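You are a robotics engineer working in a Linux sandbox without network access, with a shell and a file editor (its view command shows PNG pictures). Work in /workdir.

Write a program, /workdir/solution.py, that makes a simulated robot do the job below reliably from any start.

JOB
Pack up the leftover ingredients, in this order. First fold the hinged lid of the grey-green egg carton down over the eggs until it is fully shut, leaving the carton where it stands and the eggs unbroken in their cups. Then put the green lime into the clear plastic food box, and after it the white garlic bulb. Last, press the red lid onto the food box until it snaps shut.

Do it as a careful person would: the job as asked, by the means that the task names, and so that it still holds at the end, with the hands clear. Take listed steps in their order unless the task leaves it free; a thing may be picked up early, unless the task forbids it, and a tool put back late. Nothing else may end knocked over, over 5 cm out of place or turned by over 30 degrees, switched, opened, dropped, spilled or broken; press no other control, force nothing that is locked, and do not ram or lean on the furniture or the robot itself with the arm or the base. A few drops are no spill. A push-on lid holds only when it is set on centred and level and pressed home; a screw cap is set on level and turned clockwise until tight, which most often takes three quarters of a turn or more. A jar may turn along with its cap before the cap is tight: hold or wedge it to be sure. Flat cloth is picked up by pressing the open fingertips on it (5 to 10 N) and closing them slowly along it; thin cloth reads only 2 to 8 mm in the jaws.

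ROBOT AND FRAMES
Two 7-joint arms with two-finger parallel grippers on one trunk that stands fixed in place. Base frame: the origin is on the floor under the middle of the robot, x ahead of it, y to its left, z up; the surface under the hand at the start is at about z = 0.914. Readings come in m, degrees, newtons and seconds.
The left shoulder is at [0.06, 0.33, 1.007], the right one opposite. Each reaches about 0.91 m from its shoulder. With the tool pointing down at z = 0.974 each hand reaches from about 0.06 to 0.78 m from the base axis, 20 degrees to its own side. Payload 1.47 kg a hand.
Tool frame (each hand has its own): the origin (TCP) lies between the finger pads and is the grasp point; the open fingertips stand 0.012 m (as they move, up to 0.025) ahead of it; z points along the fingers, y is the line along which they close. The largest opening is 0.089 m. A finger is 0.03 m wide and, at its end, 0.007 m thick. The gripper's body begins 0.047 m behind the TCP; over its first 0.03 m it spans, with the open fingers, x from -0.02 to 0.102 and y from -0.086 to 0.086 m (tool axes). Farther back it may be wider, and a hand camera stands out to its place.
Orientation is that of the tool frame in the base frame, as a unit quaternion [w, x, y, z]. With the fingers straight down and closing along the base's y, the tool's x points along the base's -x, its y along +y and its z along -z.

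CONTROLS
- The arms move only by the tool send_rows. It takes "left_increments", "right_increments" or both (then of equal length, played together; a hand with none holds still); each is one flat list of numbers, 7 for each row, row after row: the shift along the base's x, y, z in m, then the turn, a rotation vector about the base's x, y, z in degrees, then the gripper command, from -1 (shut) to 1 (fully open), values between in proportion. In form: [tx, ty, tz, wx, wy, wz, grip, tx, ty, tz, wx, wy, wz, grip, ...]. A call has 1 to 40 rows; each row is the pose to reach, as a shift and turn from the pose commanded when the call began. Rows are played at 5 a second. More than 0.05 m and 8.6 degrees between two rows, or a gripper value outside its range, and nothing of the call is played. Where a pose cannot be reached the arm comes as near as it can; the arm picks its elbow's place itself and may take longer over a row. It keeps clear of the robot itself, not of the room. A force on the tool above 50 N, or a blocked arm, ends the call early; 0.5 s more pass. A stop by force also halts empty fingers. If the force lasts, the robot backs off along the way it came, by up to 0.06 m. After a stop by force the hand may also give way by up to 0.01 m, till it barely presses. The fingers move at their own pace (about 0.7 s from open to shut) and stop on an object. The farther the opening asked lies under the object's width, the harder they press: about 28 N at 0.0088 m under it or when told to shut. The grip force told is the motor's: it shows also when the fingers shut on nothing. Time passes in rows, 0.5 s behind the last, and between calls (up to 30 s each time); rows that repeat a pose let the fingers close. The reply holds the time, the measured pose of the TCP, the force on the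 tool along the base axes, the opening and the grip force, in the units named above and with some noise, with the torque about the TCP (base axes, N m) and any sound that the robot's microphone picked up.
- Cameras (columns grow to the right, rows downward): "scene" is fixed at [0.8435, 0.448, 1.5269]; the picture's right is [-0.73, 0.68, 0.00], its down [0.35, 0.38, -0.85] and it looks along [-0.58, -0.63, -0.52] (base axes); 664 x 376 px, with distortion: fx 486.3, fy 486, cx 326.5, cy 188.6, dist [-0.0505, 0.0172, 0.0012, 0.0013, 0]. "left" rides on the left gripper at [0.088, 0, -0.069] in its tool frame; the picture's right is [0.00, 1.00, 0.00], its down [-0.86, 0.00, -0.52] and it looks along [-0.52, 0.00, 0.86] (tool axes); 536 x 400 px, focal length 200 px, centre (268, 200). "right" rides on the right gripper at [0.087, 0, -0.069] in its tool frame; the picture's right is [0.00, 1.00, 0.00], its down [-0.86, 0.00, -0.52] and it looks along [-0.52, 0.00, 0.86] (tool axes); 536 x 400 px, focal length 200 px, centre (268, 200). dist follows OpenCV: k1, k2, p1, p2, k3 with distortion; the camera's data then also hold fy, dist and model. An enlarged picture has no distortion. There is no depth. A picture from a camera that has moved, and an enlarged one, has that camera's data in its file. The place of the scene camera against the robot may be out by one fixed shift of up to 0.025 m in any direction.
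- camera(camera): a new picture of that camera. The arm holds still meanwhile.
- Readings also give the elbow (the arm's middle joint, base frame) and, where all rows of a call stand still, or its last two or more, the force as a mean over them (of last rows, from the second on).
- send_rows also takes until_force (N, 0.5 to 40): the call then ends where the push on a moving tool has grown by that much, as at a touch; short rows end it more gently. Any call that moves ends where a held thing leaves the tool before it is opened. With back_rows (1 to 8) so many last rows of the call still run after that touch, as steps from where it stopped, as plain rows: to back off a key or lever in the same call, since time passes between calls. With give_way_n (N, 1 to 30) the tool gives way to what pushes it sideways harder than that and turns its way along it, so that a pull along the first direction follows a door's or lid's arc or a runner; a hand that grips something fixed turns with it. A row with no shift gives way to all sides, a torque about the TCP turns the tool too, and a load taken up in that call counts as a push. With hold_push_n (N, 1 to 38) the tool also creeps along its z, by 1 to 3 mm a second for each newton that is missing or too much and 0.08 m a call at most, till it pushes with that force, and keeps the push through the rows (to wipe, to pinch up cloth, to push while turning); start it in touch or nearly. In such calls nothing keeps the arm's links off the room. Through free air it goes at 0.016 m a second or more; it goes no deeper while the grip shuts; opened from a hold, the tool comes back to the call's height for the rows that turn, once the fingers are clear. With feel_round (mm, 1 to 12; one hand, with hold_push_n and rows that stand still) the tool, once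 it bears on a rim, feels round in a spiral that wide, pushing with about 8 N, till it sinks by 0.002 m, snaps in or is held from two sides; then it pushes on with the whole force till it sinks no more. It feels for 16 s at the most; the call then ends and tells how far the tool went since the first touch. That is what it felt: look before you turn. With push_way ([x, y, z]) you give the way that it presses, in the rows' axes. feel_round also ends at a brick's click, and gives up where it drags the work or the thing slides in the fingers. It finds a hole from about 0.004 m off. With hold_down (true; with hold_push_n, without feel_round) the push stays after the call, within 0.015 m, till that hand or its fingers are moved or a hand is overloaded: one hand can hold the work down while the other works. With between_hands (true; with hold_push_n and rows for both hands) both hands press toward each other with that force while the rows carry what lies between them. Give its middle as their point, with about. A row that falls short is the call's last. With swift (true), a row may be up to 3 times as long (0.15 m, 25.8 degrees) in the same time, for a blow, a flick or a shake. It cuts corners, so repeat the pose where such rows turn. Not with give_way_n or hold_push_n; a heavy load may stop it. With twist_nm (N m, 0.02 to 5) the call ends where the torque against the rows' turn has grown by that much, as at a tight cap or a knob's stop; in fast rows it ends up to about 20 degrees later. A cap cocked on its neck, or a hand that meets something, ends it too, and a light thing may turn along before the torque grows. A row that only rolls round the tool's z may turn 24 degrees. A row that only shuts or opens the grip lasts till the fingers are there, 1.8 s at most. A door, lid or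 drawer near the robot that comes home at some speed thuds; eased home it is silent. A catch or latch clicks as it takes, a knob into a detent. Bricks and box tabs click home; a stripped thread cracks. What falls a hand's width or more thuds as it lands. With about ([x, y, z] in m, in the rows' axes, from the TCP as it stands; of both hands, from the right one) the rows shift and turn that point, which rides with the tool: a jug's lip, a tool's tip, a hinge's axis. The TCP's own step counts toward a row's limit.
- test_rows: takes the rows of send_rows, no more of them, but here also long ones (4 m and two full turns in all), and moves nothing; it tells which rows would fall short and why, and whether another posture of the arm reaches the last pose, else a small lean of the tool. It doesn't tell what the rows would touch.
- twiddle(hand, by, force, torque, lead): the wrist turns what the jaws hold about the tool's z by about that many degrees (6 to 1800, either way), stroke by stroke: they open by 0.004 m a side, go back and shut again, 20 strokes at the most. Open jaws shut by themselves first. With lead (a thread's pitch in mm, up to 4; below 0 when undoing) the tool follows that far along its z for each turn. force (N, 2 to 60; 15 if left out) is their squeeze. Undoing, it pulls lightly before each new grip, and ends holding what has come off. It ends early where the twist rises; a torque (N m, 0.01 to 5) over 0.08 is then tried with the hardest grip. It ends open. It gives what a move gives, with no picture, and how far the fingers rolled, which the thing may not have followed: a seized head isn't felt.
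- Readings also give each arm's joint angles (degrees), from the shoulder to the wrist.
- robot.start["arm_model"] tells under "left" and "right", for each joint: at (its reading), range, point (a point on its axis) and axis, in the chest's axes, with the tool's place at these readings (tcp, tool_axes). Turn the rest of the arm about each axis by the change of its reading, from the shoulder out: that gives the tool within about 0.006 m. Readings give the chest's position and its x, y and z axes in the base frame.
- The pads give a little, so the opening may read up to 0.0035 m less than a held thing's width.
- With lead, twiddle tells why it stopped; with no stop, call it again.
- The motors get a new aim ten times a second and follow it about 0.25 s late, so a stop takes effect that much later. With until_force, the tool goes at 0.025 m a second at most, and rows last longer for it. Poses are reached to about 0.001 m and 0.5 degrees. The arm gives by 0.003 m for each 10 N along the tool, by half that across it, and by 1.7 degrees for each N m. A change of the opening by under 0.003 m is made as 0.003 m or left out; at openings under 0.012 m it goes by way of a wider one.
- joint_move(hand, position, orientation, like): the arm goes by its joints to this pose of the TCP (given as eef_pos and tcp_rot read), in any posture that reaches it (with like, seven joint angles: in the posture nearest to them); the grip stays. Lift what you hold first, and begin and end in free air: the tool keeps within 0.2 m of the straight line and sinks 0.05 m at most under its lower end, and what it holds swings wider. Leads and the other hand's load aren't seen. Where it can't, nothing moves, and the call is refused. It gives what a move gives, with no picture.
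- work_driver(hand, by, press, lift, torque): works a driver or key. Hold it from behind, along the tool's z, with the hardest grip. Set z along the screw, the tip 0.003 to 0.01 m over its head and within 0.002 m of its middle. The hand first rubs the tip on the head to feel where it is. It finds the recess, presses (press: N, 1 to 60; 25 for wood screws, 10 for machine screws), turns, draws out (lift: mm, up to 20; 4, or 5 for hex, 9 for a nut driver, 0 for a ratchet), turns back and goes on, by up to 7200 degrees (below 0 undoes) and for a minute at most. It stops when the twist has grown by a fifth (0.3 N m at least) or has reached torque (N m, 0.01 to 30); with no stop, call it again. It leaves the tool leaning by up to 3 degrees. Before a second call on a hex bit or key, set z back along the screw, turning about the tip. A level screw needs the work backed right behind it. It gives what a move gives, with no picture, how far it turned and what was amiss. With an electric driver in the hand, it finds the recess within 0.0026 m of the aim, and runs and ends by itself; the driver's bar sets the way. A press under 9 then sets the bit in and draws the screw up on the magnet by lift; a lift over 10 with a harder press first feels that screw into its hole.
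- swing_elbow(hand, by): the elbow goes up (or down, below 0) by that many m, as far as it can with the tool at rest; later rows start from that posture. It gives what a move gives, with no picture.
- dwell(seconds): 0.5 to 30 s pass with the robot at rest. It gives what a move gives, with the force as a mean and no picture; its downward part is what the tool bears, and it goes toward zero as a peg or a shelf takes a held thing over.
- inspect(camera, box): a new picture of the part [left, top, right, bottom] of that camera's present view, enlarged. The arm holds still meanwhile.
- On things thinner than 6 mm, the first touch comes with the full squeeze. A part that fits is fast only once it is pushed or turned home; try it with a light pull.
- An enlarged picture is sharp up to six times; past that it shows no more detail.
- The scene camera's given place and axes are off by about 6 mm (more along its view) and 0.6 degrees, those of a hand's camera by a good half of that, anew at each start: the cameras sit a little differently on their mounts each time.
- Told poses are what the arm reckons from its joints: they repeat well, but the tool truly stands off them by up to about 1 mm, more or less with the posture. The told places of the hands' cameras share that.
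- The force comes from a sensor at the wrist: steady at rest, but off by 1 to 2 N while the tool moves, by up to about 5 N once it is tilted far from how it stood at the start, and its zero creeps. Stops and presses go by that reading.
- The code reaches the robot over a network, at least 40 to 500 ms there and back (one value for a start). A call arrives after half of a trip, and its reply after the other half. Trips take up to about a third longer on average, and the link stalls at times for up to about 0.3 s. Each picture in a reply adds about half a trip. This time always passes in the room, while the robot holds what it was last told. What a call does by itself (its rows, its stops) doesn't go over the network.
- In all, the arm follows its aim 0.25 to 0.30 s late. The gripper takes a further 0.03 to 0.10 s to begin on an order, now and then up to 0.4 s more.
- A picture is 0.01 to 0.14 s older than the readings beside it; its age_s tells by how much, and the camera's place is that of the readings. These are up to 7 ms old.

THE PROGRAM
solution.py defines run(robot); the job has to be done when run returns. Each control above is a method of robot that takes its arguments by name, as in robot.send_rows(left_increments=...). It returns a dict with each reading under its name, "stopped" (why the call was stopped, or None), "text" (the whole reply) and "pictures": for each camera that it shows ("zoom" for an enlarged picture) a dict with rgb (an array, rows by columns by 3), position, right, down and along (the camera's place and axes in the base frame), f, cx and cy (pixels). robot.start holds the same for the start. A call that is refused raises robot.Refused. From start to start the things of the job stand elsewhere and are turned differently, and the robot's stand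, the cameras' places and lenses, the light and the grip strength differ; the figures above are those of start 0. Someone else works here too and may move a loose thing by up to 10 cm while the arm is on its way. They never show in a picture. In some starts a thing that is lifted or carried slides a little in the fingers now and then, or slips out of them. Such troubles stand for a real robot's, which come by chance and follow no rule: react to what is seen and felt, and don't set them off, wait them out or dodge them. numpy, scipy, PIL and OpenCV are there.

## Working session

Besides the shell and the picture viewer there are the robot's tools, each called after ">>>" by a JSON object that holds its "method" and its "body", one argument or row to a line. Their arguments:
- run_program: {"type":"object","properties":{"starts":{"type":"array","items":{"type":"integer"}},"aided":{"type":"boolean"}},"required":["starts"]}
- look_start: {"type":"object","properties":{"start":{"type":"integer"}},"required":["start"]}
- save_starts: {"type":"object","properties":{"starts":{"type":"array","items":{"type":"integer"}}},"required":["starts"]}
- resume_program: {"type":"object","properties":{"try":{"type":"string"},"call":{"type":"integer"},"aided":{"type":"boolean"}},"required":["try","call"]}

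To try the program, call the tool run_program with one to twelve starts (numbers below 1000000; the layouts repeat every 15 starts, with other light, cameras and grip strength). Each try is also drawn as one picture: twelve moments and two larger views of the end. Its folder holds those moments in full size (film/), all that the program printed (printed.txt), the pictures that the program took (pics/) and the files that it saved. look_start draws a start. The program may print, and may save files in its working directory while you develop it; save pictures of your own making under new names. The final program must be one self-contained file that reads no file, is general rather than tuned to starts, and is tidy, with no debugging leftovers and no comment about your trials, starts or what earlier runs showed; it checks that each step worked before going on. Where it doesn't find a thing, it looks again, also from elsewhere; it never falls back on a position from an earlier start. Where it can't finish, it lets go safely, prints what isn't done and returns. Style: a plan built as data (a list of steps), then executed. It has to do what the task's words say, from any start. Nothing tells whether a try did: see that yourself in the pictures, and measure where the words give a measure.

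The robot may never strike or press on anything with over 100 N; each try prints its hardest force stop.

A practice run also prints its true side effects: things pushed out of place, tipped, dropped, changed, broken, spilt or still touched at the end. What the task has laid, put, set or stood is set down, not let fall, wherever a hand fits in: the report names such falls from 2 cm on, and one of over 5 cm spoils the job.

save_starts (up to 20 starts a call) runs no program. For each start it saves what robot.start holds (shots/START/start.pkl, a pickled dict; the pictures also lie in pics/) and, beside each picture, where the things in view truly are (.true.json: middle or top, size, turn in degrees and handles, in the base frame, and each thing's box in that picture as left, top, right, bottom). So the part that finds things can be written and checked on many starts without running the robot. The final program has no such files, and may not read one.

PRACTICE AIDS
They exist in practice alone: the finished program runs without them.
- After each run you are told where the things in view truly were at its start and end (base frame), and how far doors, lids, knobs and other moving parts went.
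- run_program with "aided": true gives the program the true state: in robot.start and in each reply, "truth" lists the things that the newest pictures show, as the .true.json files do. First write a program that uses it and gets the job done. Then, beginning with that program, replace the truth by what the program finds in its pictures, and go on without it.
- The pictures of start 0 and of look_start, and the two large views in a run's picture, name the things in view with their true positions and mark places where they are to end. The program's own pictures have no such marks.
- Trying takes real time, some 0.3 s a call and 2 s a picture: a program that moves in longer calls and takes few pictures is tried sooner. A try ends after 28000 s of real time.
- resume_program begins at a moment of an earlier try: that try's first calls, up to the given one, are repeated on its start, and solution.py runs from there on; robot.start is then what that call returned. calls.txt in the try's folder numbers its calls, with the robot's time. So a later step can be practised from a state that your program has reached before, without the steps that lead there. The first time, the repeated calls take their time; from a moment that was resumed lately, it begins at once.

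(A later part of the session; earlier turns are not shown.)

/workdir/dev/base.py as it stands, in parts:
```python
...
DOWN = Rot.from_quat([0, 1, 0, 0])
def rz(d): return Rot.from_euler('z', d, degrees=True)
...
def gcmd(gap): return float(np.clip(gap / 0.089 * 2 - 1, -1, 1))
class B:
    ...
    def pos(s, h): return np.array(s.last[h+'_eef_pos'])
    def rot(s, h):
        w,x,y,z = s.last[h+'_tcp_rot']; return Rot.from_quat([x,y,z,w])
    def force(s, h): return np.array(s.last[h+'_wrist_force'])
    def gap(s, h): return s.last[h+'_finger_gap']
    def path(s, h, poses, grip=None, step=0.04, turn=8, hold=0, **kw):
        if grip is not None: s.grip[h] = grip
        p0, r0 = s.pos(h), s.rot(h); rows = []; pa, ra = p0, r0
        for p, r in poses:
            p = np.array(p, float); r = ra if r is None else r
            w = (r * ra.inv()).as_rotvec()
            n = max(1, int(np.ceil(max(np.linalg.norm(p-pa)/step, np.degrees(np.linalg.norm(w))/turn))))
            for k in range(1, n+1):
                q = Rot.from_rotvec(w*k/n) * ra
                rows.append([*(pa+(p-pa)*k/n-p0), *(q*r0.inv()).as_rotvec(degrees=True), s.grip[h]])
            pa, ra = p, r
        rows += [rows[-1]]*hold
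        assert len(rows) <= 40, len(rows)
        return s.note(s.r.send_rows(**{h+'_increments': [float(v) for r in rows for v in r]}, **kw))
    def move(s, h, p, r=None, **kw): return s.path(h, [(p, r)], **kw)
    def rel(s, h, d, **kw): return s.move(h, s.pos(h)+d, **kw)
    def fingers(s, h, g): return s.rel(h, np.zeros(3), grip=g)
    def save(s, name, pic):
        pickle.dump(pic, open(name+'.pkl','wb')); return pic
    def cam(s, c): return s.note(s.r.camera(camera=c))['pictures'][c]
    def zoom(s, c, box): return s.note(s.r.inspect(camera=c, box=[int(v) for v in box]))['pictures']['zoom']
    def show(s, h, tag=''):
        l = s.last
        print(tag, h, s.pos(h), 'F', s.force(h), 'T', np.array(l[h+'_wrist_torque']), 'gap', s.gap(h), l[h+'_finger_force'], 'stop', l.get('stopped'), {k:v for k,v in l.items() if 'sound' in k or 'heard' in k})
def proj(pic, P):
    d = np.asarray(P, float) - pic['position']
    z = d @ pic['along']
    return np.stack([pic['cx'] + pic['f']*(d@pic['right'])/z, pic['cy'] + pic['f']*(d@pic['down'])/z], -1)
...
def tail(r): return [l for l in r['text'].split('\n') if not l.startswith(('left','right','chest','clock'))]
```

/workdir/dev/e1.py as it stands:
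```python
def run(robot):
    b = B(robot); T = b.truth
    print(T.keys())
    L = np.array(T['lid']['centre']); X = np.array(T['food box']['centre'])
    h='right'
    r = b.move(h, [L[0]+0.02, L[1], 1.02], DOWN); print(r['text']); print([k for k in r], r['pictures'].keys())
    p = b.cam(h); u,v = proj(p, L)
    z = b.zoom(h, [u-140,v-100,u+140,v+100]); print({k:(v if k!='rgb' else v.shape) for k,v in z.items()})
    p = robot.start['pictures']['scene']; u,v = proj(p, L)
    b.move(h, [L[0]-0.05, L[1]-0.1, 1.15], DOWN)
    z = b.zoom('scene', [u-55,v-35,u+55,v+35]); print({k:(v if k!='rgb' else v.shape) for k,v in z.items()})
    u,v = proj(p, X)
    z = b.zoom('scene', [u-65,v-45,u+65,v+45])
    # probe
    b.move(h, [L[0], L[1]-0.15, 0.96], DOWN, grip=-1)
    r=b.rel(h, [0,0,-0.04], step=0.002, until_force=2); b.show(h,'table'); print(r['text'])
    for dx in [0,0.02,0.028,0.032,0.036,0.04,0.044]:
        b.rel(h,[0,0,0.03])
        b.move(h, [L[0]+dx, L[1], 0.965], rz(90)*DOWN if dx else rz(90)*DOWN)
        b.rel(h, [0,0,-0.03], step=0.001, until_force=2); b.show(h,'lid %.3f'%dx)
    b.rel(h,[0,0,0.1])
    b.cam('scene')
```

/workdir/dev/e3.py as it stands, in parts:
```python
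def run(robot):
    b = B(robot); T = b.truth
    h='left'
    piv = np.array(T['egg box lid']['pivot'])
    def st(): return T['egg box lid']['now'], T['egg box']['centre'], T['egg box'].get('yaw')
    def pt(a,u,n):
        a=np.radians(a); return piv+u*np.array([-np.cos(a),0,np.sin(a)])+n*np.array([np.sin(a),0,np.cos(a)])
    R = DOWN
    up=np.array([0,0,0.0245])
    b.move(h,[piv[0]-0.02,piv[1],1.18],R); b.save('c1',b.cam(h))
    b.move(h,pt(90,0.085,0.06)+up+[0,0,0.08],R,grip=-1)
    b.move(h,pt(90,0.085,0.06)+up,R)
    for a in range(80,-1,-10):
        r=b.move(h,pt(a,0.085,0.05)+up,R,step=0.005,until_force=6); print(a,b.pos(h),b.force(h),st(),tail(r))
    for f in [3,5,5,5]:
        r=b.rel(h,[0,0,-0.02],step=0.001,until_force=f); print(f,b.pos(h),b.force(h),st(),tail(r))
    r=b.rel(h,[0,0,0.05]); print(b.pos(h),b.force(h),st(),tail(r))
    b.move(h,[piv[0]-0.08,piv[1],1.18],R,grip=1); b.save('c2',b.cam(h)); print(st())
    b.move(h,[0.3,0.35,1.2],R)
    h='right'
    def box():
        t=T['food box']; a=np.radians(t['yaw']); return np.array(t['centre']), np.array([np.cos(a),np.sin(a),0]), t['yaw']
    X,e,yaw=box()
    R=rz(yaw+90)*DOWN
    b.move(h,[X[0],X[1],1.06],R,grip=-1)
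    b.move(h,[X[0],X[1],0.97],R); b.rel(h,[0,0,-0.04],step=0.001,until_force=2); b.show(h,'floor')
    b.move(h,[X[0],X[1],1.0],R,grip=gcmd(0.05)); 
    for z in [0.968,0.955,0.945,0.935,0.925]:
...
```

```bash
cd /workdir; d=$(ls -d runs/* | tail -1); cut -c1-230 $d/printed.txt; ls $d $d/pics
```

```text
80 [0.5172 0.1301 1.065 ] [ 0.2 -0.3  0.4] (75.0, [0.43, 0.13, 0.931], -90.0) []
70 [0.5012 0.1298 1.0711] [0.  0.1 0.1] (70.8, [0.43, 0.13, 0.931], -90.0) []
60 [0.4839 0.1292 1.0717] [0.3 0.3 0. ] (61.2, [0.43, 0.13, 0.931], -90.0) []
50 [0.4672 0.1314 1.0708] [ 0.  -0.1  0.4] (52.2, [0.43, 0.13, 0.931], -90.0) []
40 [0.4496 0.1294 1.0661] [ 0.1 -0.1  0.2] (43.6, [0.43, 0.13, 0.931], -90.0) []
30 [0.4347 0.1303 1.0599] [0.4 0.3 0.2] (26.9, [0.43, 0.13, 0.931], -90.0) []
20 [0.4203 0.1299 1.0502] [-0.3  0.   0.3] (-0.0, [0.43, 0.13, 0.931], -90.0) ['heard: click']
10 [0.4075 0.1302 1.0376] [ 0.1 -0.2  0.2] (-0.0, [0.43, 0.13, 0.931], -90.0) []
0 [0.3979 0.1298 1.0229] [-0.1 -0.2  0.1] (-0.0, [0.43, 0.13, 0.931], -90.0) []
3 [0.3981 0.1298 1.0085] [0.4 0.  0.8] (-0.0, [0.43, 0.13, 0.931], -90.0) ["stopped in row 18 (left hand): the force on the tool changed by as much as was asked; the commanded pose now lies on the row's line, as far along as the t
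5 [0.3981 0.1298 1.0085] [0.3 0.2 0.7] (-0.0, [0.43, 0.13, 0.931], -90.0) ["stopped in row 5 (left hand): the force on the tool changed by as much as was asked; the commanded pose now lies on the row's line, as far along as the to
5 [0.3981 0.1298 1.0085] [0.  0.  0.8] (-0.0, [0.43, 0.13, 0.931], -90.0) ["stopped in row 4 (left hand): the force on the tool changed by as much as was asked; the commanded pose now lies on the row's line, as far along as the to
5 [0.398  0.1298 1.0085] [0.1 0.1 1. ] (-0.0, [0.43, 0.13, 0.931], -90.0) ["stopped in row 4 (left hand): the force on the tool changed by as much as was asked; the commanded pose now lies on the row's line, as far along as the to
[0.398  0.1296 1.0585] [0.3 0.2 0.2] (-0.0, [0.43, 0.13, 0.931], -90.0) []
(-0.0, [0.43, 0.13, 0.931], -90.0)
Traceback (most recent call last):
  File "solution.py", line 79, in run
    b.move(h,[X[0],X[1],0.97],R); b.rel(h,[0,0,-0.04],step=0.001,until_force=2); b.show(h,'floor')
                                  ~~~~~^^^^^^^^^^^^^^^^^^^^^^^^^^^^^^^^^^^^^^^^
  File "solution.py", line 39, in rel
    def rel(s, h, d, **kw): return s.move(h, s.pos(h)+d, **kw)
                                   ~~~~~~^^^^^^^^^^^^^^^^^^^^^
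  File "solution.py", line 38, in move
    def move(s, h, p, r=None, **kw): return s.path(h, [(p, r)], **kw)
                                            ~~~~~~^^^^^^^^^^^^^^^^^^^
  File "solution.py", line 36, in path
    assert len(rows) <= 40, len(rows)
           ^^^^^^^^^^^^^^^
AssertionError: 41
runs/005_start0:
c1.pkl
c2.pkl
calls.txt
film
film.png
pics
printed.txt
solution.py

runs/005_start0/pics:
000_left.json
000_left.png
000_right.json
000_right.png
000_scene.json
000_scene.png
002_left.json
002_left.png
026_left.json
026_left.png
```

```bash
cd /workdir; python3 - <<'E'
s=open('dev/base.py').read()
s=s.replace("/turn))))","/turn)-1e-6)))")
open('dev/base.py','w').write(s)
s=open('dev/e3.py').read()
i=s.index("    h='left'"); j=s.index("    h='right'")
open('dev/e4.py','w').write((s[:i]+"    b.cam('scene')\n"+s[j:]).replace("step=0.001,until_force=2); b.show(h,'floor')","step=0.0012,until_force=2); b.show(h,'floor')"))
import cv2,numpy as np
a=[cv2.imread('runs/005_start0/pics/'+f) for f in ['002_left.png','026_left.png']]
cv2.imwrite('dev/v.png',cv2.resize(np.hstack(a),None,fx=1.5,fy=1.5,interpolation=cv2.INTER_CUBIC))
E
cat dev/base.py dev/e4.py > solution.py
```

```text
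(no output)
```

>>> {"method": "resume_program", "body": {
  "try": "runs/005_start0",
  "call": 21,
  "aided": true
}}

```text
start 0: the program ran to its end; ended at 147 s after 55 calls; force stops 0; side effects: none; picture: runs/006_start0/film.png
truly, at the start (base frame, m): egg box lid middle [0.493, 0.13, 1.007], turned to 75.0 degrees (shut 0.0, open 150.0); lime middle [0.513, -0.328, 0.937], turned 107.0 degrees; food box middle [0.541, -0.059, 0.944], turned -68.0 degrees; garlic bulb middle [0.594, -0.337, 0.94], turned 65.0 degrees; egg middle [0.405, 0.13, 0.947], turned 180.0 degrees; egg middle [0.405, 0.18, 0.947], turned 180.0 degrees; egg middle [0.455, 0.13, 0.947], turned 180.0 degrees; egg box middle [0.43, 0.13, 0.931], turned -90.0 degrees; egg middle [0.455, 0.18, 0.947], turned 180.0 degrees; lid middle [0.32, -0.09, 0.922], turned -90.0 degrees
truly, at the end (base frame, m): egg box lid middle [0.43, 0.13, 0.973], turned to -0.0 degrees (shut 0.0, open 150.0); lime middle [0.513, -0.328, 0.937], turned 107.0 degrees; food box middle [0.537, -0.053, 0.944], turned -68.0 degrees; garlic bulb middle [0.594, -0.337, 0.94], turned 65.0 degrees; egg middle [0.455, 0.13, 0.949], turned -180.0 degrees; egg box middle [0.43, 0.13, 0.931], turned -90.0 degrees; egg middle [0.405, 0.13, 0.949], turned -180.0 degrees; lid middle [0.32, -0.09, 0.922], turned -90.0 degrees; egg middle [0.455, 0.181, 0.949], turned -180.0 degrees; egg middle [0.405, 0.181, 0.949], turned -180.0 degrees; oval serving platter middle [0.882, 0.064, 0.996], turned -97.0 degrees; burner cap middle [0.82, -0.248, 0.929], turned -90.0 degrees; big wooden board middle [0.908, 0.049, 0.96], turned -90.0 degrees
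truly, parts that move: egg box lid turns from 0 (shut) to 150 (open) degrees: 75 at the start, -0 to 75 on the way, -0 at the end
floor right [ 0.5411 -0.0592  0.9425] F [0.1 0.  0.6] T [ 0.01 -0.02  0.  ] gap 0.0 22.1 stop stopped in row 27 (right hand): the force on the tool changed by as much as was asked; the commanded pose now lies on the row's line, as far along as the tool got {}
long z 0.968 gap 0.0495 pad face from centre 0.0662 [ 0.546 -0.071  0.944] -68.0 0 [ 0.1  0.2 -0.1]
long z 0.968 gap 0.0495 pad face from centre 0.0662 [ 0.54  -0.059  0.944] -68.0 0 [ 0.1 -0.4  0.2]
long z 0.955 gap 0.0495 pad face from centre 0.06 [ 0.548 -0.077  0.944] -68.0 0 [-0.1  0.1  0.1]
long z 0.955 gap 0.0495 pad face from centre 0.0586 [ 0.541 -0.057  0.944] -68.0 0 [0.1 0.  0. ]
long z 0.945 gap 0.0495 pad face from centre 0.0588 [ 0.55  -0.077  0.944] -69.0 0 [-0.2  0.6  0.1]
long z 0.945 gap 0.0495 pad face from centre 0.0576 [ 0.542 -0.056  0.944] -67.0 0 [-0.2 -0.1 -0.3]
long z 0.935 gap 0.0495 pad face from centre 0.0576 [ 0.551 -0.076  0.944] -68.0 0 [-0.6  0.4  0.3]
long z 0.935 gap 0.0495 pad face from centre 0.0565 [ 0.543 -0.054  0.944] -67.0 0 [ 0.   0.3 -0.1]
long z 0.925 gap 0.0495 pad face from centre 0.0518 [ 0.553 -0.08   0.944] -67.0 0 [-0.3  0.8  0.6]
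long z 0.925 gap 0.0495 pad face from centre 0.0502 [ 0.539 -0.054  0.944] -69.0 0 [-0.2 -0.2  1.1]
short z 0.968 tcp from centre 0.0225 [ 0.547 -0.051  0.944] -68.0 0 [-0.7 -0.1  0. ]
short z 0.968 tcp from centre 0.0227 [ 0.538 -0.054  0.944] -68.0 0 [-0.1  0.1  0. ]
short z 0.945 tcp from centre 0.0207 [ 0.548 -0.05   0.944] -68.0 0 [-0.3 -0.4  0.3]
short z 0.945 tcp from centre 0.0207 [ 0.538 -0.054  0.944] -68.0 0 [-0.3 -0.1  0. ]
short z 0.925 tcp from centre 0.0192 [ 0.55  -0.049  0.944] -68.0 0 [-0.5  0.  -0.2]
short z 0.925 tcp from centre 0.0187 [ 0.537 -0.053  0.944] -68.0 0 [0.2 0.4 0.2]
```

View /workdir/dev/v.png

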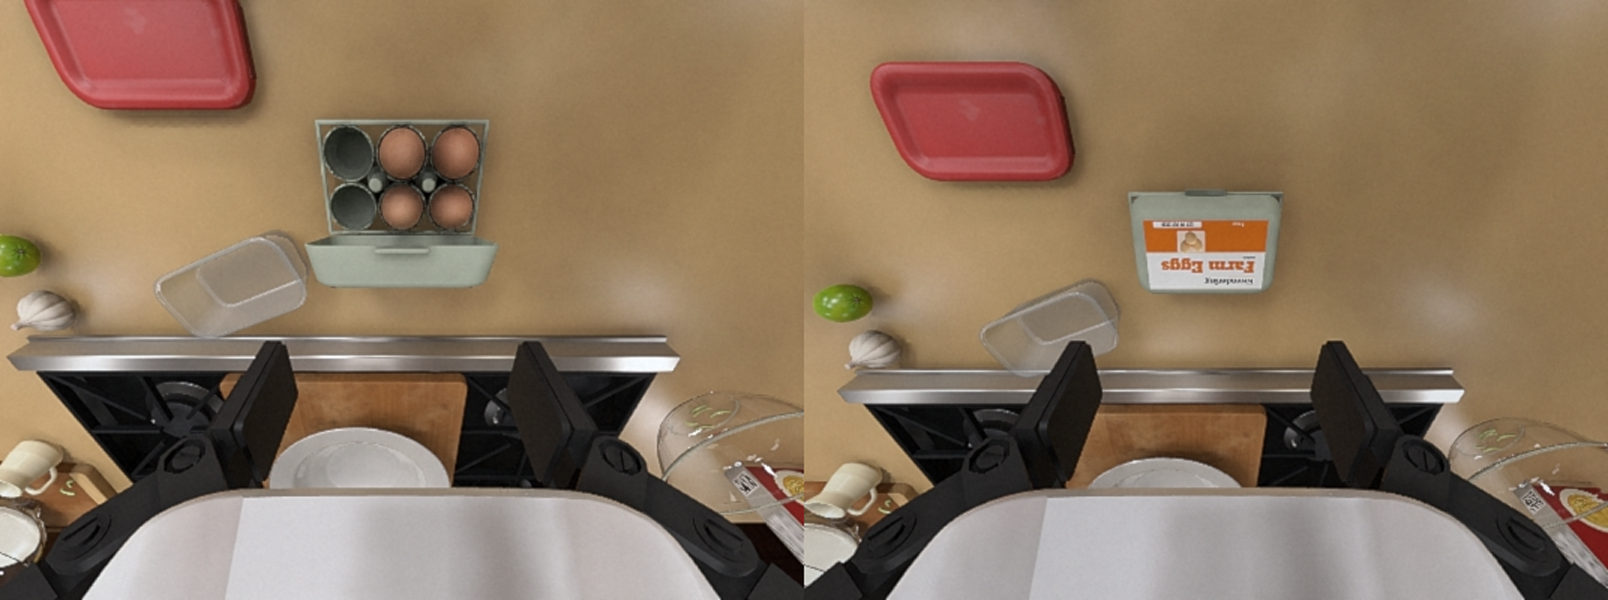

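```bash
cd /workdir; d=$(ls -d runs/* | tail -1); cut -c1-150 $d/printed.txt
```

```text
floor right [ 0.5411 -0.0592  0.9425] F [0.1 0.  0.6] T [ 0.01 -0.02  0.  ] gap 0.0 22.1 stop stopped in row 27 (right hand): the force on the tool ch
long z 0.968 gap 0.0495 pad face from centre 0.0662 [ 0.546 -0.071  0.944] -68.0 0 [ 0.1  0.2 -0.1]
long z 0.968 gap 0.0495 pad face from centre 0.0662 [ 0.54  -0.059  0.944] -68.0 0 [ 0.1 -0.4  0.2]
long z 0.955 gap 0.0495 pad face from centre 0.06 [ 0.548 -0.077  0.944] -68.0 0 [-0.1  0.1  0.1]
long z 0.955 gap 0.0495 pad face from centre 0.0586 [ 0.541 -0.057  0.944] -68.0 0 [0.1 0.  0. ]
long z 0.945 gap 0.0495 pad face from centre 0.0588 [ 0.55  -0.077  0.944] -69.0 0 [-0.2  0.6  0.1]
long z 0.945 gap 0.0495 pad face from centre 0.0576 [ 0.542 -0.056  0.944] -67.0 0 [-0.2 -0.1 -0.3]
long z 0.935 gap 0.0495 pad face from centre 0.0576 [ 0.551 -0.076  0.944] -68.0 0 [-0.6  0.4  0.3]
long z 0.935 gap 0.0495 pad face from centre 0.0565 [ 0.543 -0.054  0.944] -67.0 0 [ 0.   0.3 -0.1]
long z 0.925 gap 0.0495 pad face from centre 0.0518 [ 0.553 -0.08   0.944] -67.0 0 [-0.3  0.8  0.6]
long z 0.925 gap 0.0495 pad face from centre 0.0502 [ 0.539 -0.054  0.944] -69.0 0 [-0.2 -0.2  1.1]
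short z 0.968 tcp from centre 0.0225 [ 0.547 -0.051  0.944] -68.0 0 [-0.7 -0.1  0. ]
short z 0.968 tcp from centre 0.0227 [ 0.538 -0.054  0.944] -68.0 0 [-0.1  0.1  0. ]
short z 0.945 tcp from centre 0.0207 [ 0.548 -0.05   0.944] -68.0 0 [-0.3 -0.4  0.3]
short z 0.945 tcp from centre 0.0207 [ 0.538 -0.054  0.944] -68.0 0 [-0.3 -0.1  0. ]
short z 0.925 tcp from centre 0.0192 [ 0.55  -0.049  0.944] -68.0 0 [-0.5  0.  -0.2]
short z 0.925 tcp from centre 0.0187 [ 0.537 -0.053  0.944] -68.0 0 [0.2 0.4 0.2]
```

```bash
cd /workdir; cat > dev/e5.py <<'E'
def run(robot):
    b = B(robot); T = b.truth
    h='right'
    def lid(tag):
        t=T['lid']; x=T['food box']; print('   LID',tag,t['centre'],t.get('yaw'),t.get('tilt'),t.get('foot_top_z'),'BOX',x['centre'],x['yaw'],x['tilt'])
    def box():
        t=T['food box']; a=np.radians(t['yaw']); return np.array(t['centre']), np.array([np.cos(a),np.sin(a),0]), t['yaw']
    b.move('left',[0.3,0.35,1.25],DOWN)
    L = np.array(T['lid']['centre'])
    R = rz(90)*DOWN
    b.move(h,[L[0]-0.042,L[1],1.02],R,grip=gcmd(0.03))
    b.move(h,[L[0]-0.042,L[1],0.965],R)
    b.rel(h,[0,0,-0.025], step=0.001, until_force=2); b.show(h,'touch')
    b.fingers(h,-1); b.show(h,'closed'); lid('closed')
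    b.rel(h,[0,0,0.09],step=0.01); lid('up'); b.show(h,'up')
    off=b.rot(h).inv().apply(np.array(T['lid']['centre'])-b.pos(h)); print('off',off)
    b.save('held',b.cam(h))
    for dl,dn,dy in [(0,0,0),(0,0.001,0),(0,0.002,0),(0,0.003,0),(0,0.004,0),(0,-0.002,0),(0,-0.003,0),(0,-0.004,0),(0.002,0,0),(0.003,0,0),(0.004,0,0),(0,0,1.5),(0,0,3),(0,0,0)]:
        X,e,yaw=box(); n=np.array([-e[1],e[0],0])
        R=rz(yaw+180+dy)*DOWN
        c=X+dl*e+dn*n; c[2]=0.975+0.0085+0.008
        p=c-R.apply(off)
        b.move(h,p+[0,0,0.005],R,step=0.02); b.move(h,p,R); lid('above')
        r=b.rel(h,[0,0,-0.03],step=0.001,until_force=2); print((dl,dn,dy),b.pos(h),b.force(h),b.gap(h),[t[:30] for t in tail(r)]); lid('touch')
        if (dl,dn,dy)==(0,0,0) and 'first' in T: break
        T['first']=1
        b.move(h,p+[0,0,0.005],R,step=0.005)
    b.fingers(h,gcmd(0.03)); b.rel(h,[0,0,0.03]); lid('released')
    X,e,yaw=box()
    b.move(h,[X[0],X[1],1.02],R,grip=-1)
    p=robot.start['pictures']['scene']; u,v=proj(p,X+[0,0,0.02]); b.zoom('scene',[u-70,v-40,u+70,v+40])
    for f in [2,5,10,15,20,30,40]:
        r=b.rel(h,[0,0,-0.025],step=0.001,until_force=f); print(f,b.pos(h),b.force(h),[t[:30] for t in tail(r)]); lid('press')
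    b.rel(h,[0,0,0.05]); b.zoom('scene',[u-70,v-40,u+70,v+40]); lid('end')
E
cat dev/base.py dev/e5.py > solution.py
```

```text
(no output)
```

>>> {"method": "run_program", "body": {
  "starts": [0],
  "aided": true
}}

```text
start 0: the program ran to its end; ended at 124 s after 75 calls; force stops 0; side effects: pressed on island top with the arm or base; picture: runs/007_start0/film.png
truly, at the start (base frame, m): egg box lid middle [0.493, 0.13, 1.007], turned to 75.0 degrees (shut 0.0, open 150.0); lime middle [0.513, -0.328, 0.937], turned 107.0 degrees; food box middle [0.541, -0.059, 0.944], turned -68.0 degrees; garlic bulb middle [0.594, -0.337, 0.94], turned 65.0 degrees; egg middle [0.405, 0.13, 0.947], turned 180.0 degrees; egg middle [0.405, 0.18, 0.947], turned 180.0 degrees; egg middle [0.455, 0.13, 0.947], turned 180.0 degrees; egg box middle [0.43, 0.13, 0.931], turned -90.0 degrees; egg middle [0.455, 0.18, 0.947], turned 180.0 degrees; lid middle [0.32, -0.09, 0.922], turned -90.0 degrees
truly, at the end (base frame, m): egg box lid middle [0.493, 0.13, 1.007], turned to 75.0 degrees (shut 0.0, open 150.0); lime middle [0.513, -0.328, 0.937], turned 107.0 degrees; food box middle [0.541, -0.059, 0.944], turned -68.0 degrees; garlic bulb middle [0.594, -0.337, 0.94], turned 65.0 degrees; lid middle [0.35, -0.109, 0.922], turned -53.0 degrees; egg middle [0.405, 0.13, 0.947], turned 180.0 degrees; egg middle [0.455, 0.13, 0.947], turned 180.0 degrees; egg box middle [0.43, 0.13, 0.931], turned -90.0 degrees; egg middle [0.405, 0.18, 0.947], turned 180.0 degrees; egg middle [0.455, 0.18, 0.947], turned 180.0 degrees
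truly, parts that move: egg box lid turns from 0 (shut) to 150 (open) degrees: 75 at the start, 75 to 75 on the way, 75 at the end
hardest press of base, trunk o', 'stops so far: 27', 'stopped in row 1 (right hand):']
   LID touch [0.429, -0.101, 1.057] -84.0 9 [1.037, 1.077] BOX [0.541, -0.059, 0.944] -68.0 0
   LID above [0.429, -0.102, 1.055] -84.0 9 [1.035, 1.074] BOX [0.541, -0.059, 0.944] -68.0 0
(0, 0, 0) [ 0.382  -0.1085  1.0784] [-0.3  0.3 -0.2] 0.0121 ['the right forearm leant on som', 'hardest press of base, trunk o', 'stops so far: 28', 'stopped in row 7 (right hand):']
   LID touch [0.428, -0.102, 1.056] -84.0 9 [1.035, 1.076] BOX [0.541, -0.059, 0.944] -68.0 0
   LID released [0.35, -0.109, 0.922] -53.0 0 [0.914, 0.931] BOX [0.541, -0.059, 0.944] -68.0 0
2 [ 0.3815 -0.1091  1.0821] [-0.5  0.1  0.1] ['hardest press of base, trunk o', 'stops so far: 28']
   LID press [0.35, -0.109, 0.922] -53.0 0 [0.914, 0.931] BOX [0.541, -0.059, 0.944] -68.0 0
5 [ 0.3798 -0.1084  1.0794] [-0.8  0.4 -0.1] ['the right forearm leant on som', 'hardest press of base, trunk o', 'stops so far: 29', 'stopped in row 11 (right hand)']
   LID press [0.35, -0.109, 0.922] -53.0 0 [0.914, 0.931] BOX [0.541, -0.059, 0.944] -68.0 0
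10 [ 0.3803 -0.1107  1.0807] [-0.6 -0.3  0.2] ['the right forearm leant on som', 'hardest press of base, trunk o', 'stops so far: 30', 'stopped in row 5 (right hand):']
   LID press [0.35, -0.109, 0.922] -53.0 0 [0.914, 0.931] BOX [0.541, -0.059, 0.944] -68.0 0
15 [ 0.3811 -0.1137  1.0823] [-0.5 -0.1  0.3] ['the right forearm leant on som', 'hardest press of base, trunk o', 'stops so far: 31', 'stopped in row 6 (right hand):']
   LID press [0.35, -0.109, 0.922] -53.0 0 [0.914, 0.931] BOX [0.541, -0.059, 0.944] -68.0 0
20 [ 0.3813 -0.1171  1.0835] [-0.1 -0.1  0.1] ['the right forearm leant on som', 'hardest press of base, trunk o', 'stops so far: 32', 'stopped in row 6 (right hand):']
   LID press [0.35, -0.109, 0.922] -53.0 0 [0.914, 0.931] BOX [0.541, -0.059, 0.944] -68.0 0
30 [ 0.3819 -0.1207  1.0974] [-0.4  0.3  0.6] ['the right forearm leant on som', 'hardest press of base, trunk o', 'stops so far: 33', 'stopped in row 6 (right hand):']
   LID press [0.35, -0.109, 0.922] -53.0 0 [0.914, 0.931] BOX [0.541, -0.059, 0.944] -68.0 0
40 [ 0.3818 -0.1209  1.0865] [0.1 0.3 0.3] ['the right forearm leant on som', 'hardest press of base, trunk o', 'stops so far: 34', 'stopped in row 19 (right hand)']
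   LID press [0.35, -0.109, 0.922] -53.0 0 [0.914, 0.931] BOX [0.541, -0.059, 0.944] -68.0 0
   LID end [0.35, -0.109, 0.922] -53.0 0 [0.914, 0.931] BOX [0.541, -0.059, 0.944] -68.0 0
```

```bash
cd /workdir; d=$(ls -d runs/* | tail -1); cut -c1-150 $d/printed.txt | head -42; ls $d/pics
```

```text
touch right [ 0.2784 -0.0901  0.9517] F [-0.1  0.   0.4] T [-0.02 -0.03 -0.01] gap 0.0296 0.0 stop stopped in row 17 (right hand): the force on the to
closed right [ 0.2785 -0.0902  0.952 ] F [-0.1 -0.1  0.9] T [ 0.01 -0.01  0.  ] gap 0.0121 27.9 stop None {}
   LID closed [0.321, -0.09, 0.922] -90.0 0 [0.914, 0.931] BOX [0.541, -0.059, 0.944] -68.0 0
   LID up [0.32, -0.09, 1.013] -90.0 0 [1.004, 1.021] BOX [0.541, -0.059, 0.944] -68.0 0
up right [ 0.2779 -0.0905  1.0424] F [ 0.2  0.1 -0.5] T [-0.01  0.03 -0.01] gap 0.0121 27.6 stop None {}
off [-0.0004 -0.0421  0.0295]
   LID above [0.405, -0.08, 1.012] -82.0 1 [1.002, 1.022] BOX [0.541, -0.059, 0.944] -68.0 0
(0, 0, 0) [ 0.3648 -0.0898  1.0429] [ 0.   0.3 -0.2] 0.0121 ['the right forearm leant on som', 'hardest press of base, trunk o', 'stops so far: 3', 's
   LID touch [0.408, -0.083, 1.014] -82.0 1 [1.005, 1.024] BOX [0.541, -0.059, 0.944] -68.0 0
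   LID above [0.412, -0.086, 1.02] -83.0 2 [1.009, 1.03] BOX [0.541, -0.059, 0.944] -68.0 0
(0, 0.001, 0) [ 0.3673 -0.0905  1.0472] [ 0.4  0.1 -0.3] 0.0121 ['the right forearm leant on som', 'hardest press of base, trunk o', 'stops so far: 7'
   LID touch [0.411, -0.084, 1.02] -82.0 3 [1.008, 1.031] BOX [0.541, -0.059, 0.944] -68.0 0
   LID above [0.415, -0.088, 1.027] -83.0 4 [1.014, 1.04] BOX [0.541, -0.059, 0.944] -68.0 0
(0, 0.002, 0) [ 0.3716 -0.0968  1.0557] [ 0.   0.  -0.1] 0.0121 ['the right forearm leant on som', 'hardest press of base, trunk o', 'stops so far: 11
   LID touch [0.416, -0.091, 1.03] -83.0 5 [1.016, 1.044] BOX [0.541, -0.059, 0.944] -68.0 0
   LID above [0.421, -0.093, 1.034] -83.0 6 [1.019, 1.048] BOX [0.541, -0.059, 0.944] -68.0 0
(0, 0.003, 0) [ 0.377  -0.1002  1.0607] [-0.2 -0.1  0.1] 0.0121 ['the right forearm leant on som', 'hardest press of base, trunk o', 'stops so far: 15
   LID touch [0.422, -0.095, 1.036] -84.0 7 [1.021, 1.052] BOX [0.541, -0.059, 0.944] -68.0 0
   LID above [0.427, -0.1, 1.045] -84.0 8 [1.027, 1.062] BOX [0.541, -0.059, 0.944] -68.0 0
(0, 0.004, 0) [ 0.3814 -0.1064  1.0698] [ 0.  -0.4 -0.3] 0.0121 ['the right forearm leant on som', 'hardest press of base, trunk o', 'stops so far: 19
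   LID touch [0.428, -0.101, 1.047] -85.0 9 [1.029, 1.065] BOX [0.541, -0.059, 0.944] -68.0 0
   LID above [0.431, -0.103, 1.052] -85.0 9 [1.033, 1.071] BOX [0.541, -0.059, 0.944] -68.0 0
(0, -0.002, 0) [ 0.3848 -0.11    1.0768] [-0.4  2.9  1.5] 0.0121 ['the right forearm leant on som', 'hardest press of base, trunk o', 'stops so far: 2
   LID touch [0.431, -0.104, 1.054] -85.0 9 [1.035, 1.074] BOX [0.541, -0.059, 0.944] -68.0 0
   LID above [0.43, -0.1, 1.056] -85.0 9 [1.035, 1.076] BOX [0.541, -0.059, 0.944] -68.0 0
(0, -0.003, 0) [ 0.3829 -0.1059  1.0784] [-1.   2.1  1. ] 0.0121 ['the right forearm leant on som', 'hardest press of base, trunk o', 'stops so far: 2
   LID touch [0.429, -0.1, 1.056] -85.0 9 [1.035, 1.076] BOX [0.541, -0.059, 0.944] -68.0 0
   LID above [0.43, -0.101, 1.055] -84.0 9 [1.035, 1.075] BOX [0.541, -0.059, 0.944] -68.0 0
(0, -0.004, 0) [ 0.3829 -0.1065  1.0783] [ 0.   0.1 -0.3] 0.0121 ['the right forearm leant on som', 'hardest press of base, trunk o', 'stops so far: 2
   LID touch [0.429, -0.1, 1.056] -84.0 10 [1.035, 1.076] BOX [0.541, -0.059, 0.944] -68.0 0
   LID above [0.429, -0.1, 1.055] -84.0 9 [1.035, 1.076] BOX [0.541, -0.059, 0.944] -68.0 0
(0.002, 0, 0) [ 0.3835 -0.109   1.079 ] [-0.1  0.2 -0.2] 0.0121 ['the right forearm leant on som', 'hardest press of base, trunk o', 'stops so far: 25
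   LID touch [0.43, -0.103, 1.057] -85.0 10 [1.036, 1.078] BOX [0.541, -0.059, 0.944] -68.0 0
   LID above [0.429, -0.102, 1.056] -85.0 9 [1.036, 1.077] BOX [0.541, -0.059, 0.944] -68.0 0
(0.003, 0, 0) [ 0.3833 -0.109   1.0807] [-1.9  6.   2.2] 0.0121 ['the right forearm leant on som', 'hardest press of base, trunk o', 'stops so far: 25
   LID touch [0.43, -0.102, 1.058] -84.0 9 [1.037, 1.079] BOX [0.541, -0.059, 0.944] -68.0 0
   LID above [0.43, -0.103, 1.055] -84.0 9 [1.035, 1.075] BOX [0.541, -0.059, 0.944] -68.0 0
(0.004, 0, 0) [ 0.384  -0.1085  1.0795] [-1.6  8.9  3.7] 0.0121 ['the right forearm leant on som', 'hardest press of base, trunk o', 'stops so far: 25
   LID touch [0.43, -0.102, 1.056] -84.0 9 [1.037, 1.075] BOX [0.541, -0.059, 0.944] -68.0 0
   LID above [0.431, -0.103, 1.054] -84.0 9 [1.035, 1.074] BOX [0.541, -0.059, 0.944] -68.0 0
(0, 0, 1.5) [ 0.3839 -0.1104  1.0781] [-0.4  0.9  0.5] 0.0121 ['the right forearm leant on som', 'hardest press of base, trunk o', 'stops so far: 27',
   LID touch [0.43, -0.104, 1.056] -84.0 10 [1.035, 1.076] BOX [0.541, -0.059, 0.944] -68.0 0
000_left.json
000_left.png
000_right.json
000_right.png
000_scene.json
000_scene.png
009_right.json
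009_right.png
083_zoom.json
083_zoom.png
095_zoom.json
095_zoom.png
```

View /workdir/runs/007_start0/film.png

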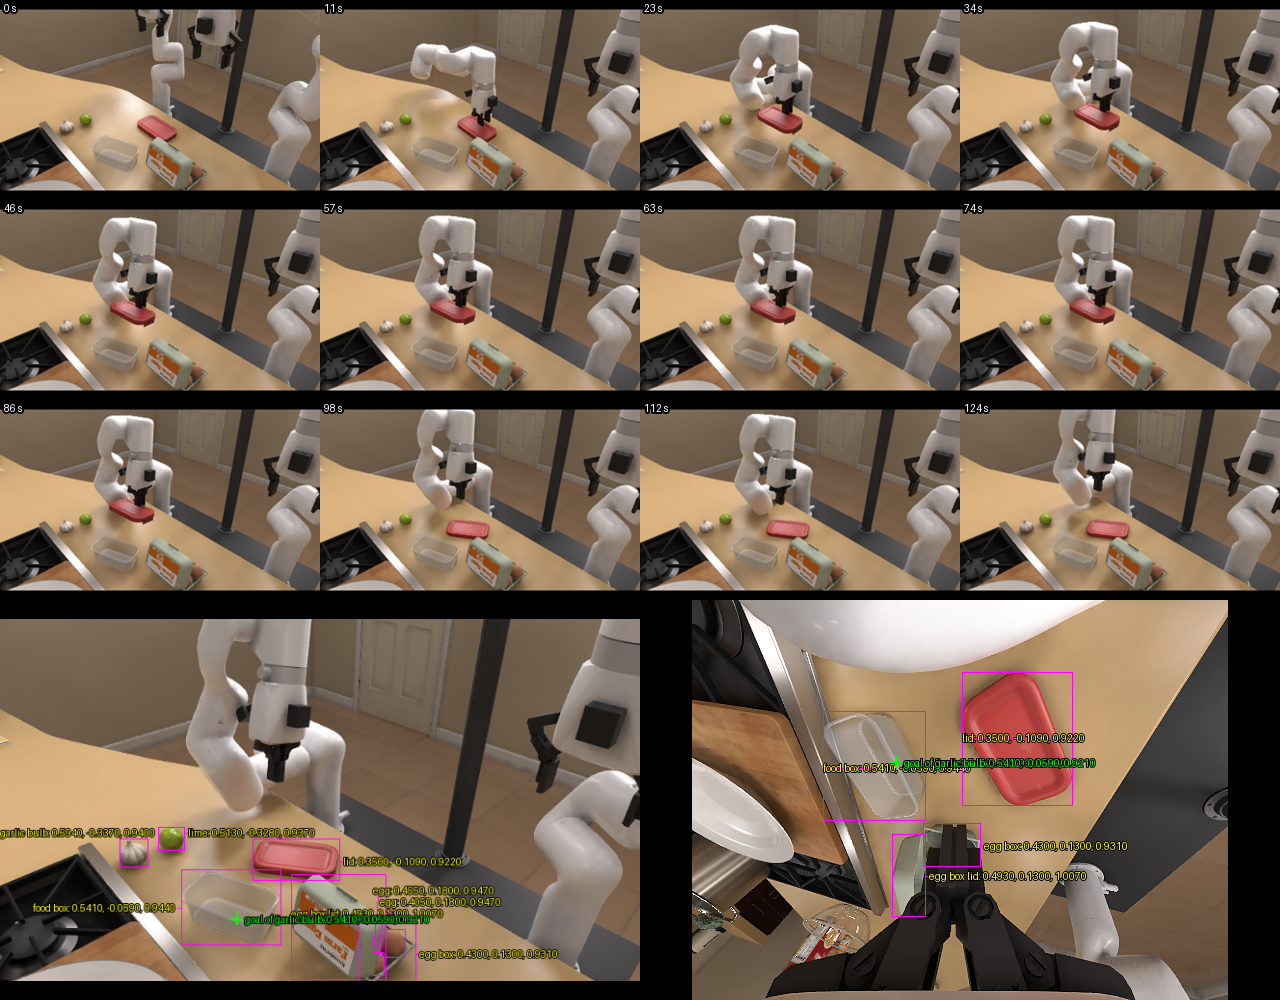

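```bash
cd /workdir; sed -i 's/R = rz(90)\*DOWN/R = rz(-90)*DOWN/; s/R=rz(yaw+180+dy)\*DOWN/R=rz(yaw+dy)*DOWN/' dev/e5.py; sed -i "s/b.show(h,'up')/b.show(h,'up'); print(b.last['right_joint angles'],b.last['right_elbow'])/; s/; lid('above')//" dev/e5.py; cat dev/base.py dev/e5.py > solution.py
```

```text
(no output)
```

>>> {"method": "run_program", "body": {
  "starts": [0],
  "aided": true
}}

```text
start 0: the program ran to its end; ended at 156 s after 75 calls; force stops 0; side effects: none; picture: runs/008_start0/film.png
truly, at the start (base frame, m): egg box lid middle [0.493, 0.13, 1.007], turned to 75.0 degrees (shut 0.0, open 150.0); lime middle [0.513, -0.328, 0.937], turned 107.0 degrees; food box middle [0.541, -0.059, 0.944], turned -68.0 degrees; garlic bulb middle [0.594, -0.337, 0.94], turned 65.0 degrees; egg middle [0.405, 0.13, 0.947], turned 180.0 degrees; egg middle [0.405, 0.18, 0.947], turned 180.0 degrees; egg middle [0.455, 0.13, 0.947], turned 180.0 degrees; egg box middle [0.43, 0.13, 0.931], turned -90.0 degrees; egg middle [0.455, 0.18, 0.947], turned 180.0 degrees; lid middle [0.32, -0.09, 0.922], turned -90.0 degrees
truly, at the end (base frame, m): egg box lid middle [0.493, 0.13, 1.007], turned to 75.0 degrees (shut 0.0, open 150.0); lime middle [0.513, -0.328, 0.937], turned 107.0 degrees; food box middle [0.541, -0.059, 0.944], turned -68.0 degrees; garlic bulb middle [0.594, -0.337, 0.94], turned 65.0 degrees; lid middle [0.541, -0.059, 0.973], turned -68.0 degrees; egg middle [0.455, 0.13, 0.947], turned 180.0 degrees; egg box middle [0.43, 0.13, 0.931], turned -90.0 degrees; egg middle [0.405, 0.13, 0.947], turned 180.0 degrees; egg middle [0.455, 0.18, 0.947], turned 180.0 degrees; egg middle [0.405, 0.18, 0.947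], turned 180.0 degrees; burner cap middle [0.82, -0.248, 0.929], turned -90.0 degrees; oval serving platter middle [0.882, 0.064, 0.996], turned -97.0 degrees; big wooden board middle [0.908, 0.049, 0.96], turned -90.0 degrees; centre grate middle [0.958, 0.05, 0.927], turned -90.0 degrees
truly, parts that move: egg box lid turns from 0 (shut) to 150 (open) degrees: 75 at the start, 75 to 75 on the way, 75 at the end
 [0.1 0.  0.8] 0.0121 ['stopped in row 11 (right hand)']
   LID touch [0.541, -0.06, 0.984] -68.0 1 [0.974, 0.993] BOX [0.541, -0.059, 0.944] -68.0 0
(0.003, 0, 0) [ 0.5026 -0.0776  1.0127] [-0.1 -0.1  0.6] 0.0121 ['stopped in row 12 (right hand)']
   LID touch [0.542, -0.061, 0.983] -68.0 1 [0.974, 0.993] BOX [0.541, -0.059, 0.944] -68.0 0
(0.004, 0, 0) [ 0.5027 -0.0781  1.0131] [-0.2 -0.1  0.3] 0.0121 ['stopped in row 10 (right hand)']
   LID touch [0.542, -0.062, 0.984] -68.0 1 [0.974, 0.993] BOX [0.541, -0.059, 0.944] -68.0 0
(0, 0, 1.5) [ 0.5021 -0.0752  1.0129] [0.1 0.1 0.4] 0.0121 ['stopped in row 11 (right hand)']
   LID touch [0.541, -0.058, 0.983] -66.0 1 [0.975, 0.992] BOX [0.541, -0.059, 0.944] -68.0 0
(0, 0, 3) [ 0.503  -0.0762  1.013 ] [-0.1  0.1  0.4] 0.0121 ['stopped in row 11 (right hand)']
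   LID touch [0.541, -0.058, 0.983] -65.0 0 [0.975, 0.992] BOX [0.541, -0.059, 0.944] -68.0 0
(0, 0, 0) [ 0.5014 -0.0744  1.0126] [-0.4  0.2  0.8] 0.0121 ['stopped in row 12 (right hand)']
   LID touch [0.541, -0.058, 0.983] -68.0 0 [0.974, 0.992] BOX [0.541, -0.059, 0.944] -68.0 0
   LID released [0.541, -0.059, 0.975] -68.0 0 [0.966, 0.983] BOX [0.541, -0.059, 0.944] -68.0 0
2 [ 0.5411 -0.0594  1.0036] [-0.3  0.2  0.7] ['stopped in row 19 (right hand)']
   LID press [0.541, -0.059, 0.975] -68.0 0 [0.966, 0.983] BOX [0.541, -0.059, 0.944] -68.0 0
5 [ 0.5413 -0.0593  1.0036] [-0.5 -0.2  1.2] ['stopped in row 6 (right hand):']
   LID press [0.541, -0.059, 0.975] -68.0 0 [0.966, 0.983] BOX [0.541, -0.059, 0.944] -68.0 0
10 [ 0.5413 -0.0594  1.0036] [-0.5 -0.2  1.5] ['stopped in row 10 (right hand)']
   LID press [0.541, -0.059, 0.975] -68.0 0 [0.966, 0.983] BOX [0.541, -0.059, 0.944] -68.0 0
15 [ 0.5414 -0.0594  1.0035] [-0.6 -0.2  1.6] ['stopped in row 13 (right hand)']
   LID press [0.541, -0.059, 0.975] -68.0 0 [0.966, 0.983] BOX [0.541, -0.059, 0.944] -68.0 0
20 [ 0.541  -0.0594  1.0024] [-0.6 -0.1  1.2] ['heard: snap', 'stopped in row 15 (right hand)']
   LID press [0.541, -0.059, 0.973] -68.0 0 [0.965, 0.982] BOX [0.541, -0.059, 0.944] -68.0 0
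30 [ 0.5416 -0.059   1.0022] [-0.4  0.   2.1] ['stopped in row 23 (right hand)']
   LID press [0.542, -0.058, 0.973] -68.0 0 [0.965, 0.982] BOX [0.542, -0.058, 0.944] -68.0 0
40 [ 0.5413 -0.0594  1.0017] [-10.1  -6.8  34.9] []
   LID press [0.542, -0.059, 0.973] -68.0 0 [0.965, 0.982] BOX [0.542, -0.059, 0.944] -68.0 0
   LID end [0.541, -0.059, 0.973] -68.0 0 [0.965, 0.982] BOX [0.541, -0.059, 0.944] -68.0 0
```

```bash
cd /workdir; d=$(ls -d runs/* | tail -1); cut -c1-120 $d/printed.txt | head -30; ls $d/pics | tr '\n' ' '
```

```text
touch right [ 0.2796 -0.0897  0.952 ] F [-0.3  0.   0.5] T [-0.02  0.01 -0.01] gap 0.0296 0.0 stop stopped in row 17 (ri
closed right [ 0.2785 -0.09    0.9523] F [ 0.  -0.3  0.8] T [-0.09 -0.01  0.  ] gap 0.0121 27.8 stop None {}
   LID closed [0.321, -0.09, 0.922] -90.0 0 [0.914, 0.931] BOX [0.541, -0.059, 0.944] -68.0 0
   LID up [0.321, -0.09, 1.012] -90.0 0 [1.003, 1.02] BOX [0.541, -0.059, 0.944] -68.0 0
up right [ 0.2786 -0.0895  1.0417] F [ 0.3  0.  -0.4] T [ 0.    0.06 -0.01] gap 0.0121 27.6 stop None {}
[32.6, -30.8, 11.7, 132.4, 6.2, 78.2, -48.7] [-0.035, -0.378, 1.285]
off [-0.0006  0.0425  0.0296]
(0, 0, 0) [ 0.5007 -0.0742  1.013 ] [0.  0.  0.1] 0.0121 ['stopped in row 10 (right hand)']
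   LID touch [0.54, -0.058, 0.983] -68.0 0 [0.974, 0.992] BOX [0.541, -0.059, 0.944] -68.0 0
(0, 0.001, 0) [ 0.5024 -0.0736  1.0131] [-0.1  0.1  0.5] 0.0121 ['stopped in row 10 (right hand)']
   LID touch [0.542, -0.058, 0.983] -68.0 0 [0.975, 0.991] BOX [0.541, -0.059, 0.944] -68.0 0
(0, 0.002, 0) [ 0.5034 -0.0736  1.0131] [-0.2  0.1  0. ] 0.0121 ['stopped in row 10 (right hand)']
   LID touch [0.543, -0.058, 0.983] -68.0 0 [0.975, 0.991] BOX [0.541, -0.059, 0.944] -68.0 0
(0, 0.003, 0) [ 0.5043 -0.0727  1.0129] [ 0.3 -0.1  0.5] 0.0121 ['stopped in row 11 (right hand)']
   LID touch [0.544, -0.057, 0.983] -68.0 0 [0.975, 0.991] BOX [0.541, -0.059, 0.944] -68.0 0
(0, 0.004, 0) [ 0.5062 -0.0727  1.0129] [0.1 0.2 0.3] 0.0121 ['stopped in row 11 (right hand)']
   LID touch [0.545, -0.056, 0.983] -68.0 0 [0.975, 0.992] BOX [0.541, -0.059, 0.944] -68.0 0
(0, -0.002, 0) [ 0.4993 -0.0752  1.013 ] [ 0.1  0.1 -0.2] 0.0121 ['stopped in row 11 (right hand)']
   LID touch [0.539, -0.059, 0.983] -68.0 0 [0.974, 0.992] BOX [0.541, -0.059, 0.944] -68.0 0
(0, -0.003, 0) [ 0.4997 -0.0757  1.0121] [0.2 0.  0.4] 0.0121 ['stopped in row 12 (right hand)']
   LID touch [0.539, -0.06, 0.983] -68.0 1 [0.974, 0.992] BOX [0.541, -0.059, 0.944] -68.0 0
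(0, -0.004, 0) [ 0.4986 -0.0761  1.012 ] [-0.4  0.   0.8] 0.0121 ['stopped in row 12 (right hand)']
   LID touch [0.538, -0.06, 0.983] -68.0 1 [0.973, 0.992] BOX [0.541, -0.059, 0.944] -68.0 0
(0.002, 0, 0) [ 0.5016 -0.0757  1.0127] [0.1 0.  0.8] 0.0121 ['stopped in row 11 (right hand)']
   LID touch [0.541, -0.06, 0.984] -68.0 1 [0.974, 0.993] BOX [0.541, -0.059, 0.944] -68.0 0
(0.003, 0, 0) [ 0.5026 -0.0776  1.0127] [-0.1 -0.1  0.6] 0.0121 ['stopped in row 12 (right hand)']
   LID touch [0.542, -0.061, 0.983] -68.0 1 [0.974, 0.993] BOX [0.541, -0.059, 0.944] -68.0 0
(0.004, 0, 0) [ 0.5027 -0.0781  1.0131] [-0.2 -0.1  0.3] 0.0121 ['stopped in row 10 (right hand)']
   LID touch [0.542, -0.062, 0.984] -68.0 1 [0.974, 0.993] BOX [0.541, -0.059, 0.944] -68.0 0
(0, 0, 1.5) [ 0.5021 -0.0752  1.0129] [0.1 0.1 0.4] 0.0121 ['stopped in row 11 (right hand)']
000_left.json 000_left.png 000_right.json 000_right.png 000_scene.json 000_scene.png 009_right.json 009_right.png 083_zoom.json 083_zoom.png 095_zoom.json 095_zoom.png 
```

```bash
cd /workdir; head -12 runs/008_start0/calls.txt; cat > dev/e6.py <<'E'
def run(robot):
    b = B(robot); T = b.truth; h='right'; b.grip[h]=-1
    b.cam('scene')
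    def lid():
        t=T['lid']; x=T['food box']; return ('LID',t['centre'],t.get('yaw'),t.get('tilt'),'BOX',x['centre'],x['yaw'])
    def box():
        t=T['food box']; a=np.radians(t['yaw']); return np.array(t['centre']), np.array([np.cos(a),np.sin(a),0]), t['yaw']
    off=np.array([0,0.0423,0.0296])
    X,e,yaw=box(); n=np.array([-e[1],e[0],0])
    R=rz(yaw)*DOWN
    c=X.copy(); c[2]=0.975+0.0085+0.003
    p0=c-R.apply(off)
    b.move(h,p0+[0,0,0.01],R,step=0.02); b.move(h,p0,R); b.move(h,p0,R)
    for dl in [0,-0.001,0.001]:
      for dn in [-0.003,-0.002,-0.001,0,0.001,0.002]:
        p=p0+dl*e+dn*n
        b.move(h,p,R); q=b.pos(h)-p0
        r=b.rel(h,[0,0,-0.013],step=0.001,until_force=3); q2=b.pos(h)-p0
        print('cmd %.1f %.1f at %.1f %.1f -> %.1f %.1f dz %.1f'%(dl*1e3,dn*1e3,q@e*1e3,q@n*1e3,q2@e*1e3,q2@n*1e3,q2[2]*1e3),*lid())
        b.move(h,p,R,step=0.005)
E
cat dev/base.py dev/e6.py > solution.py
```

```text
1 2.0 s send_rows
2 5.4 s send_rows
3 6.8 s send_rows
4 11.1 s send_rows
5 12.5 s send_rows
6 15.3 s send_rows
7 15.8 s camera
8 19.4 s send_rows
9 20.7 s send_rows
10 23.6 s send_rows
11 25.2 s send_rows
12 26.4 s send_rows
```

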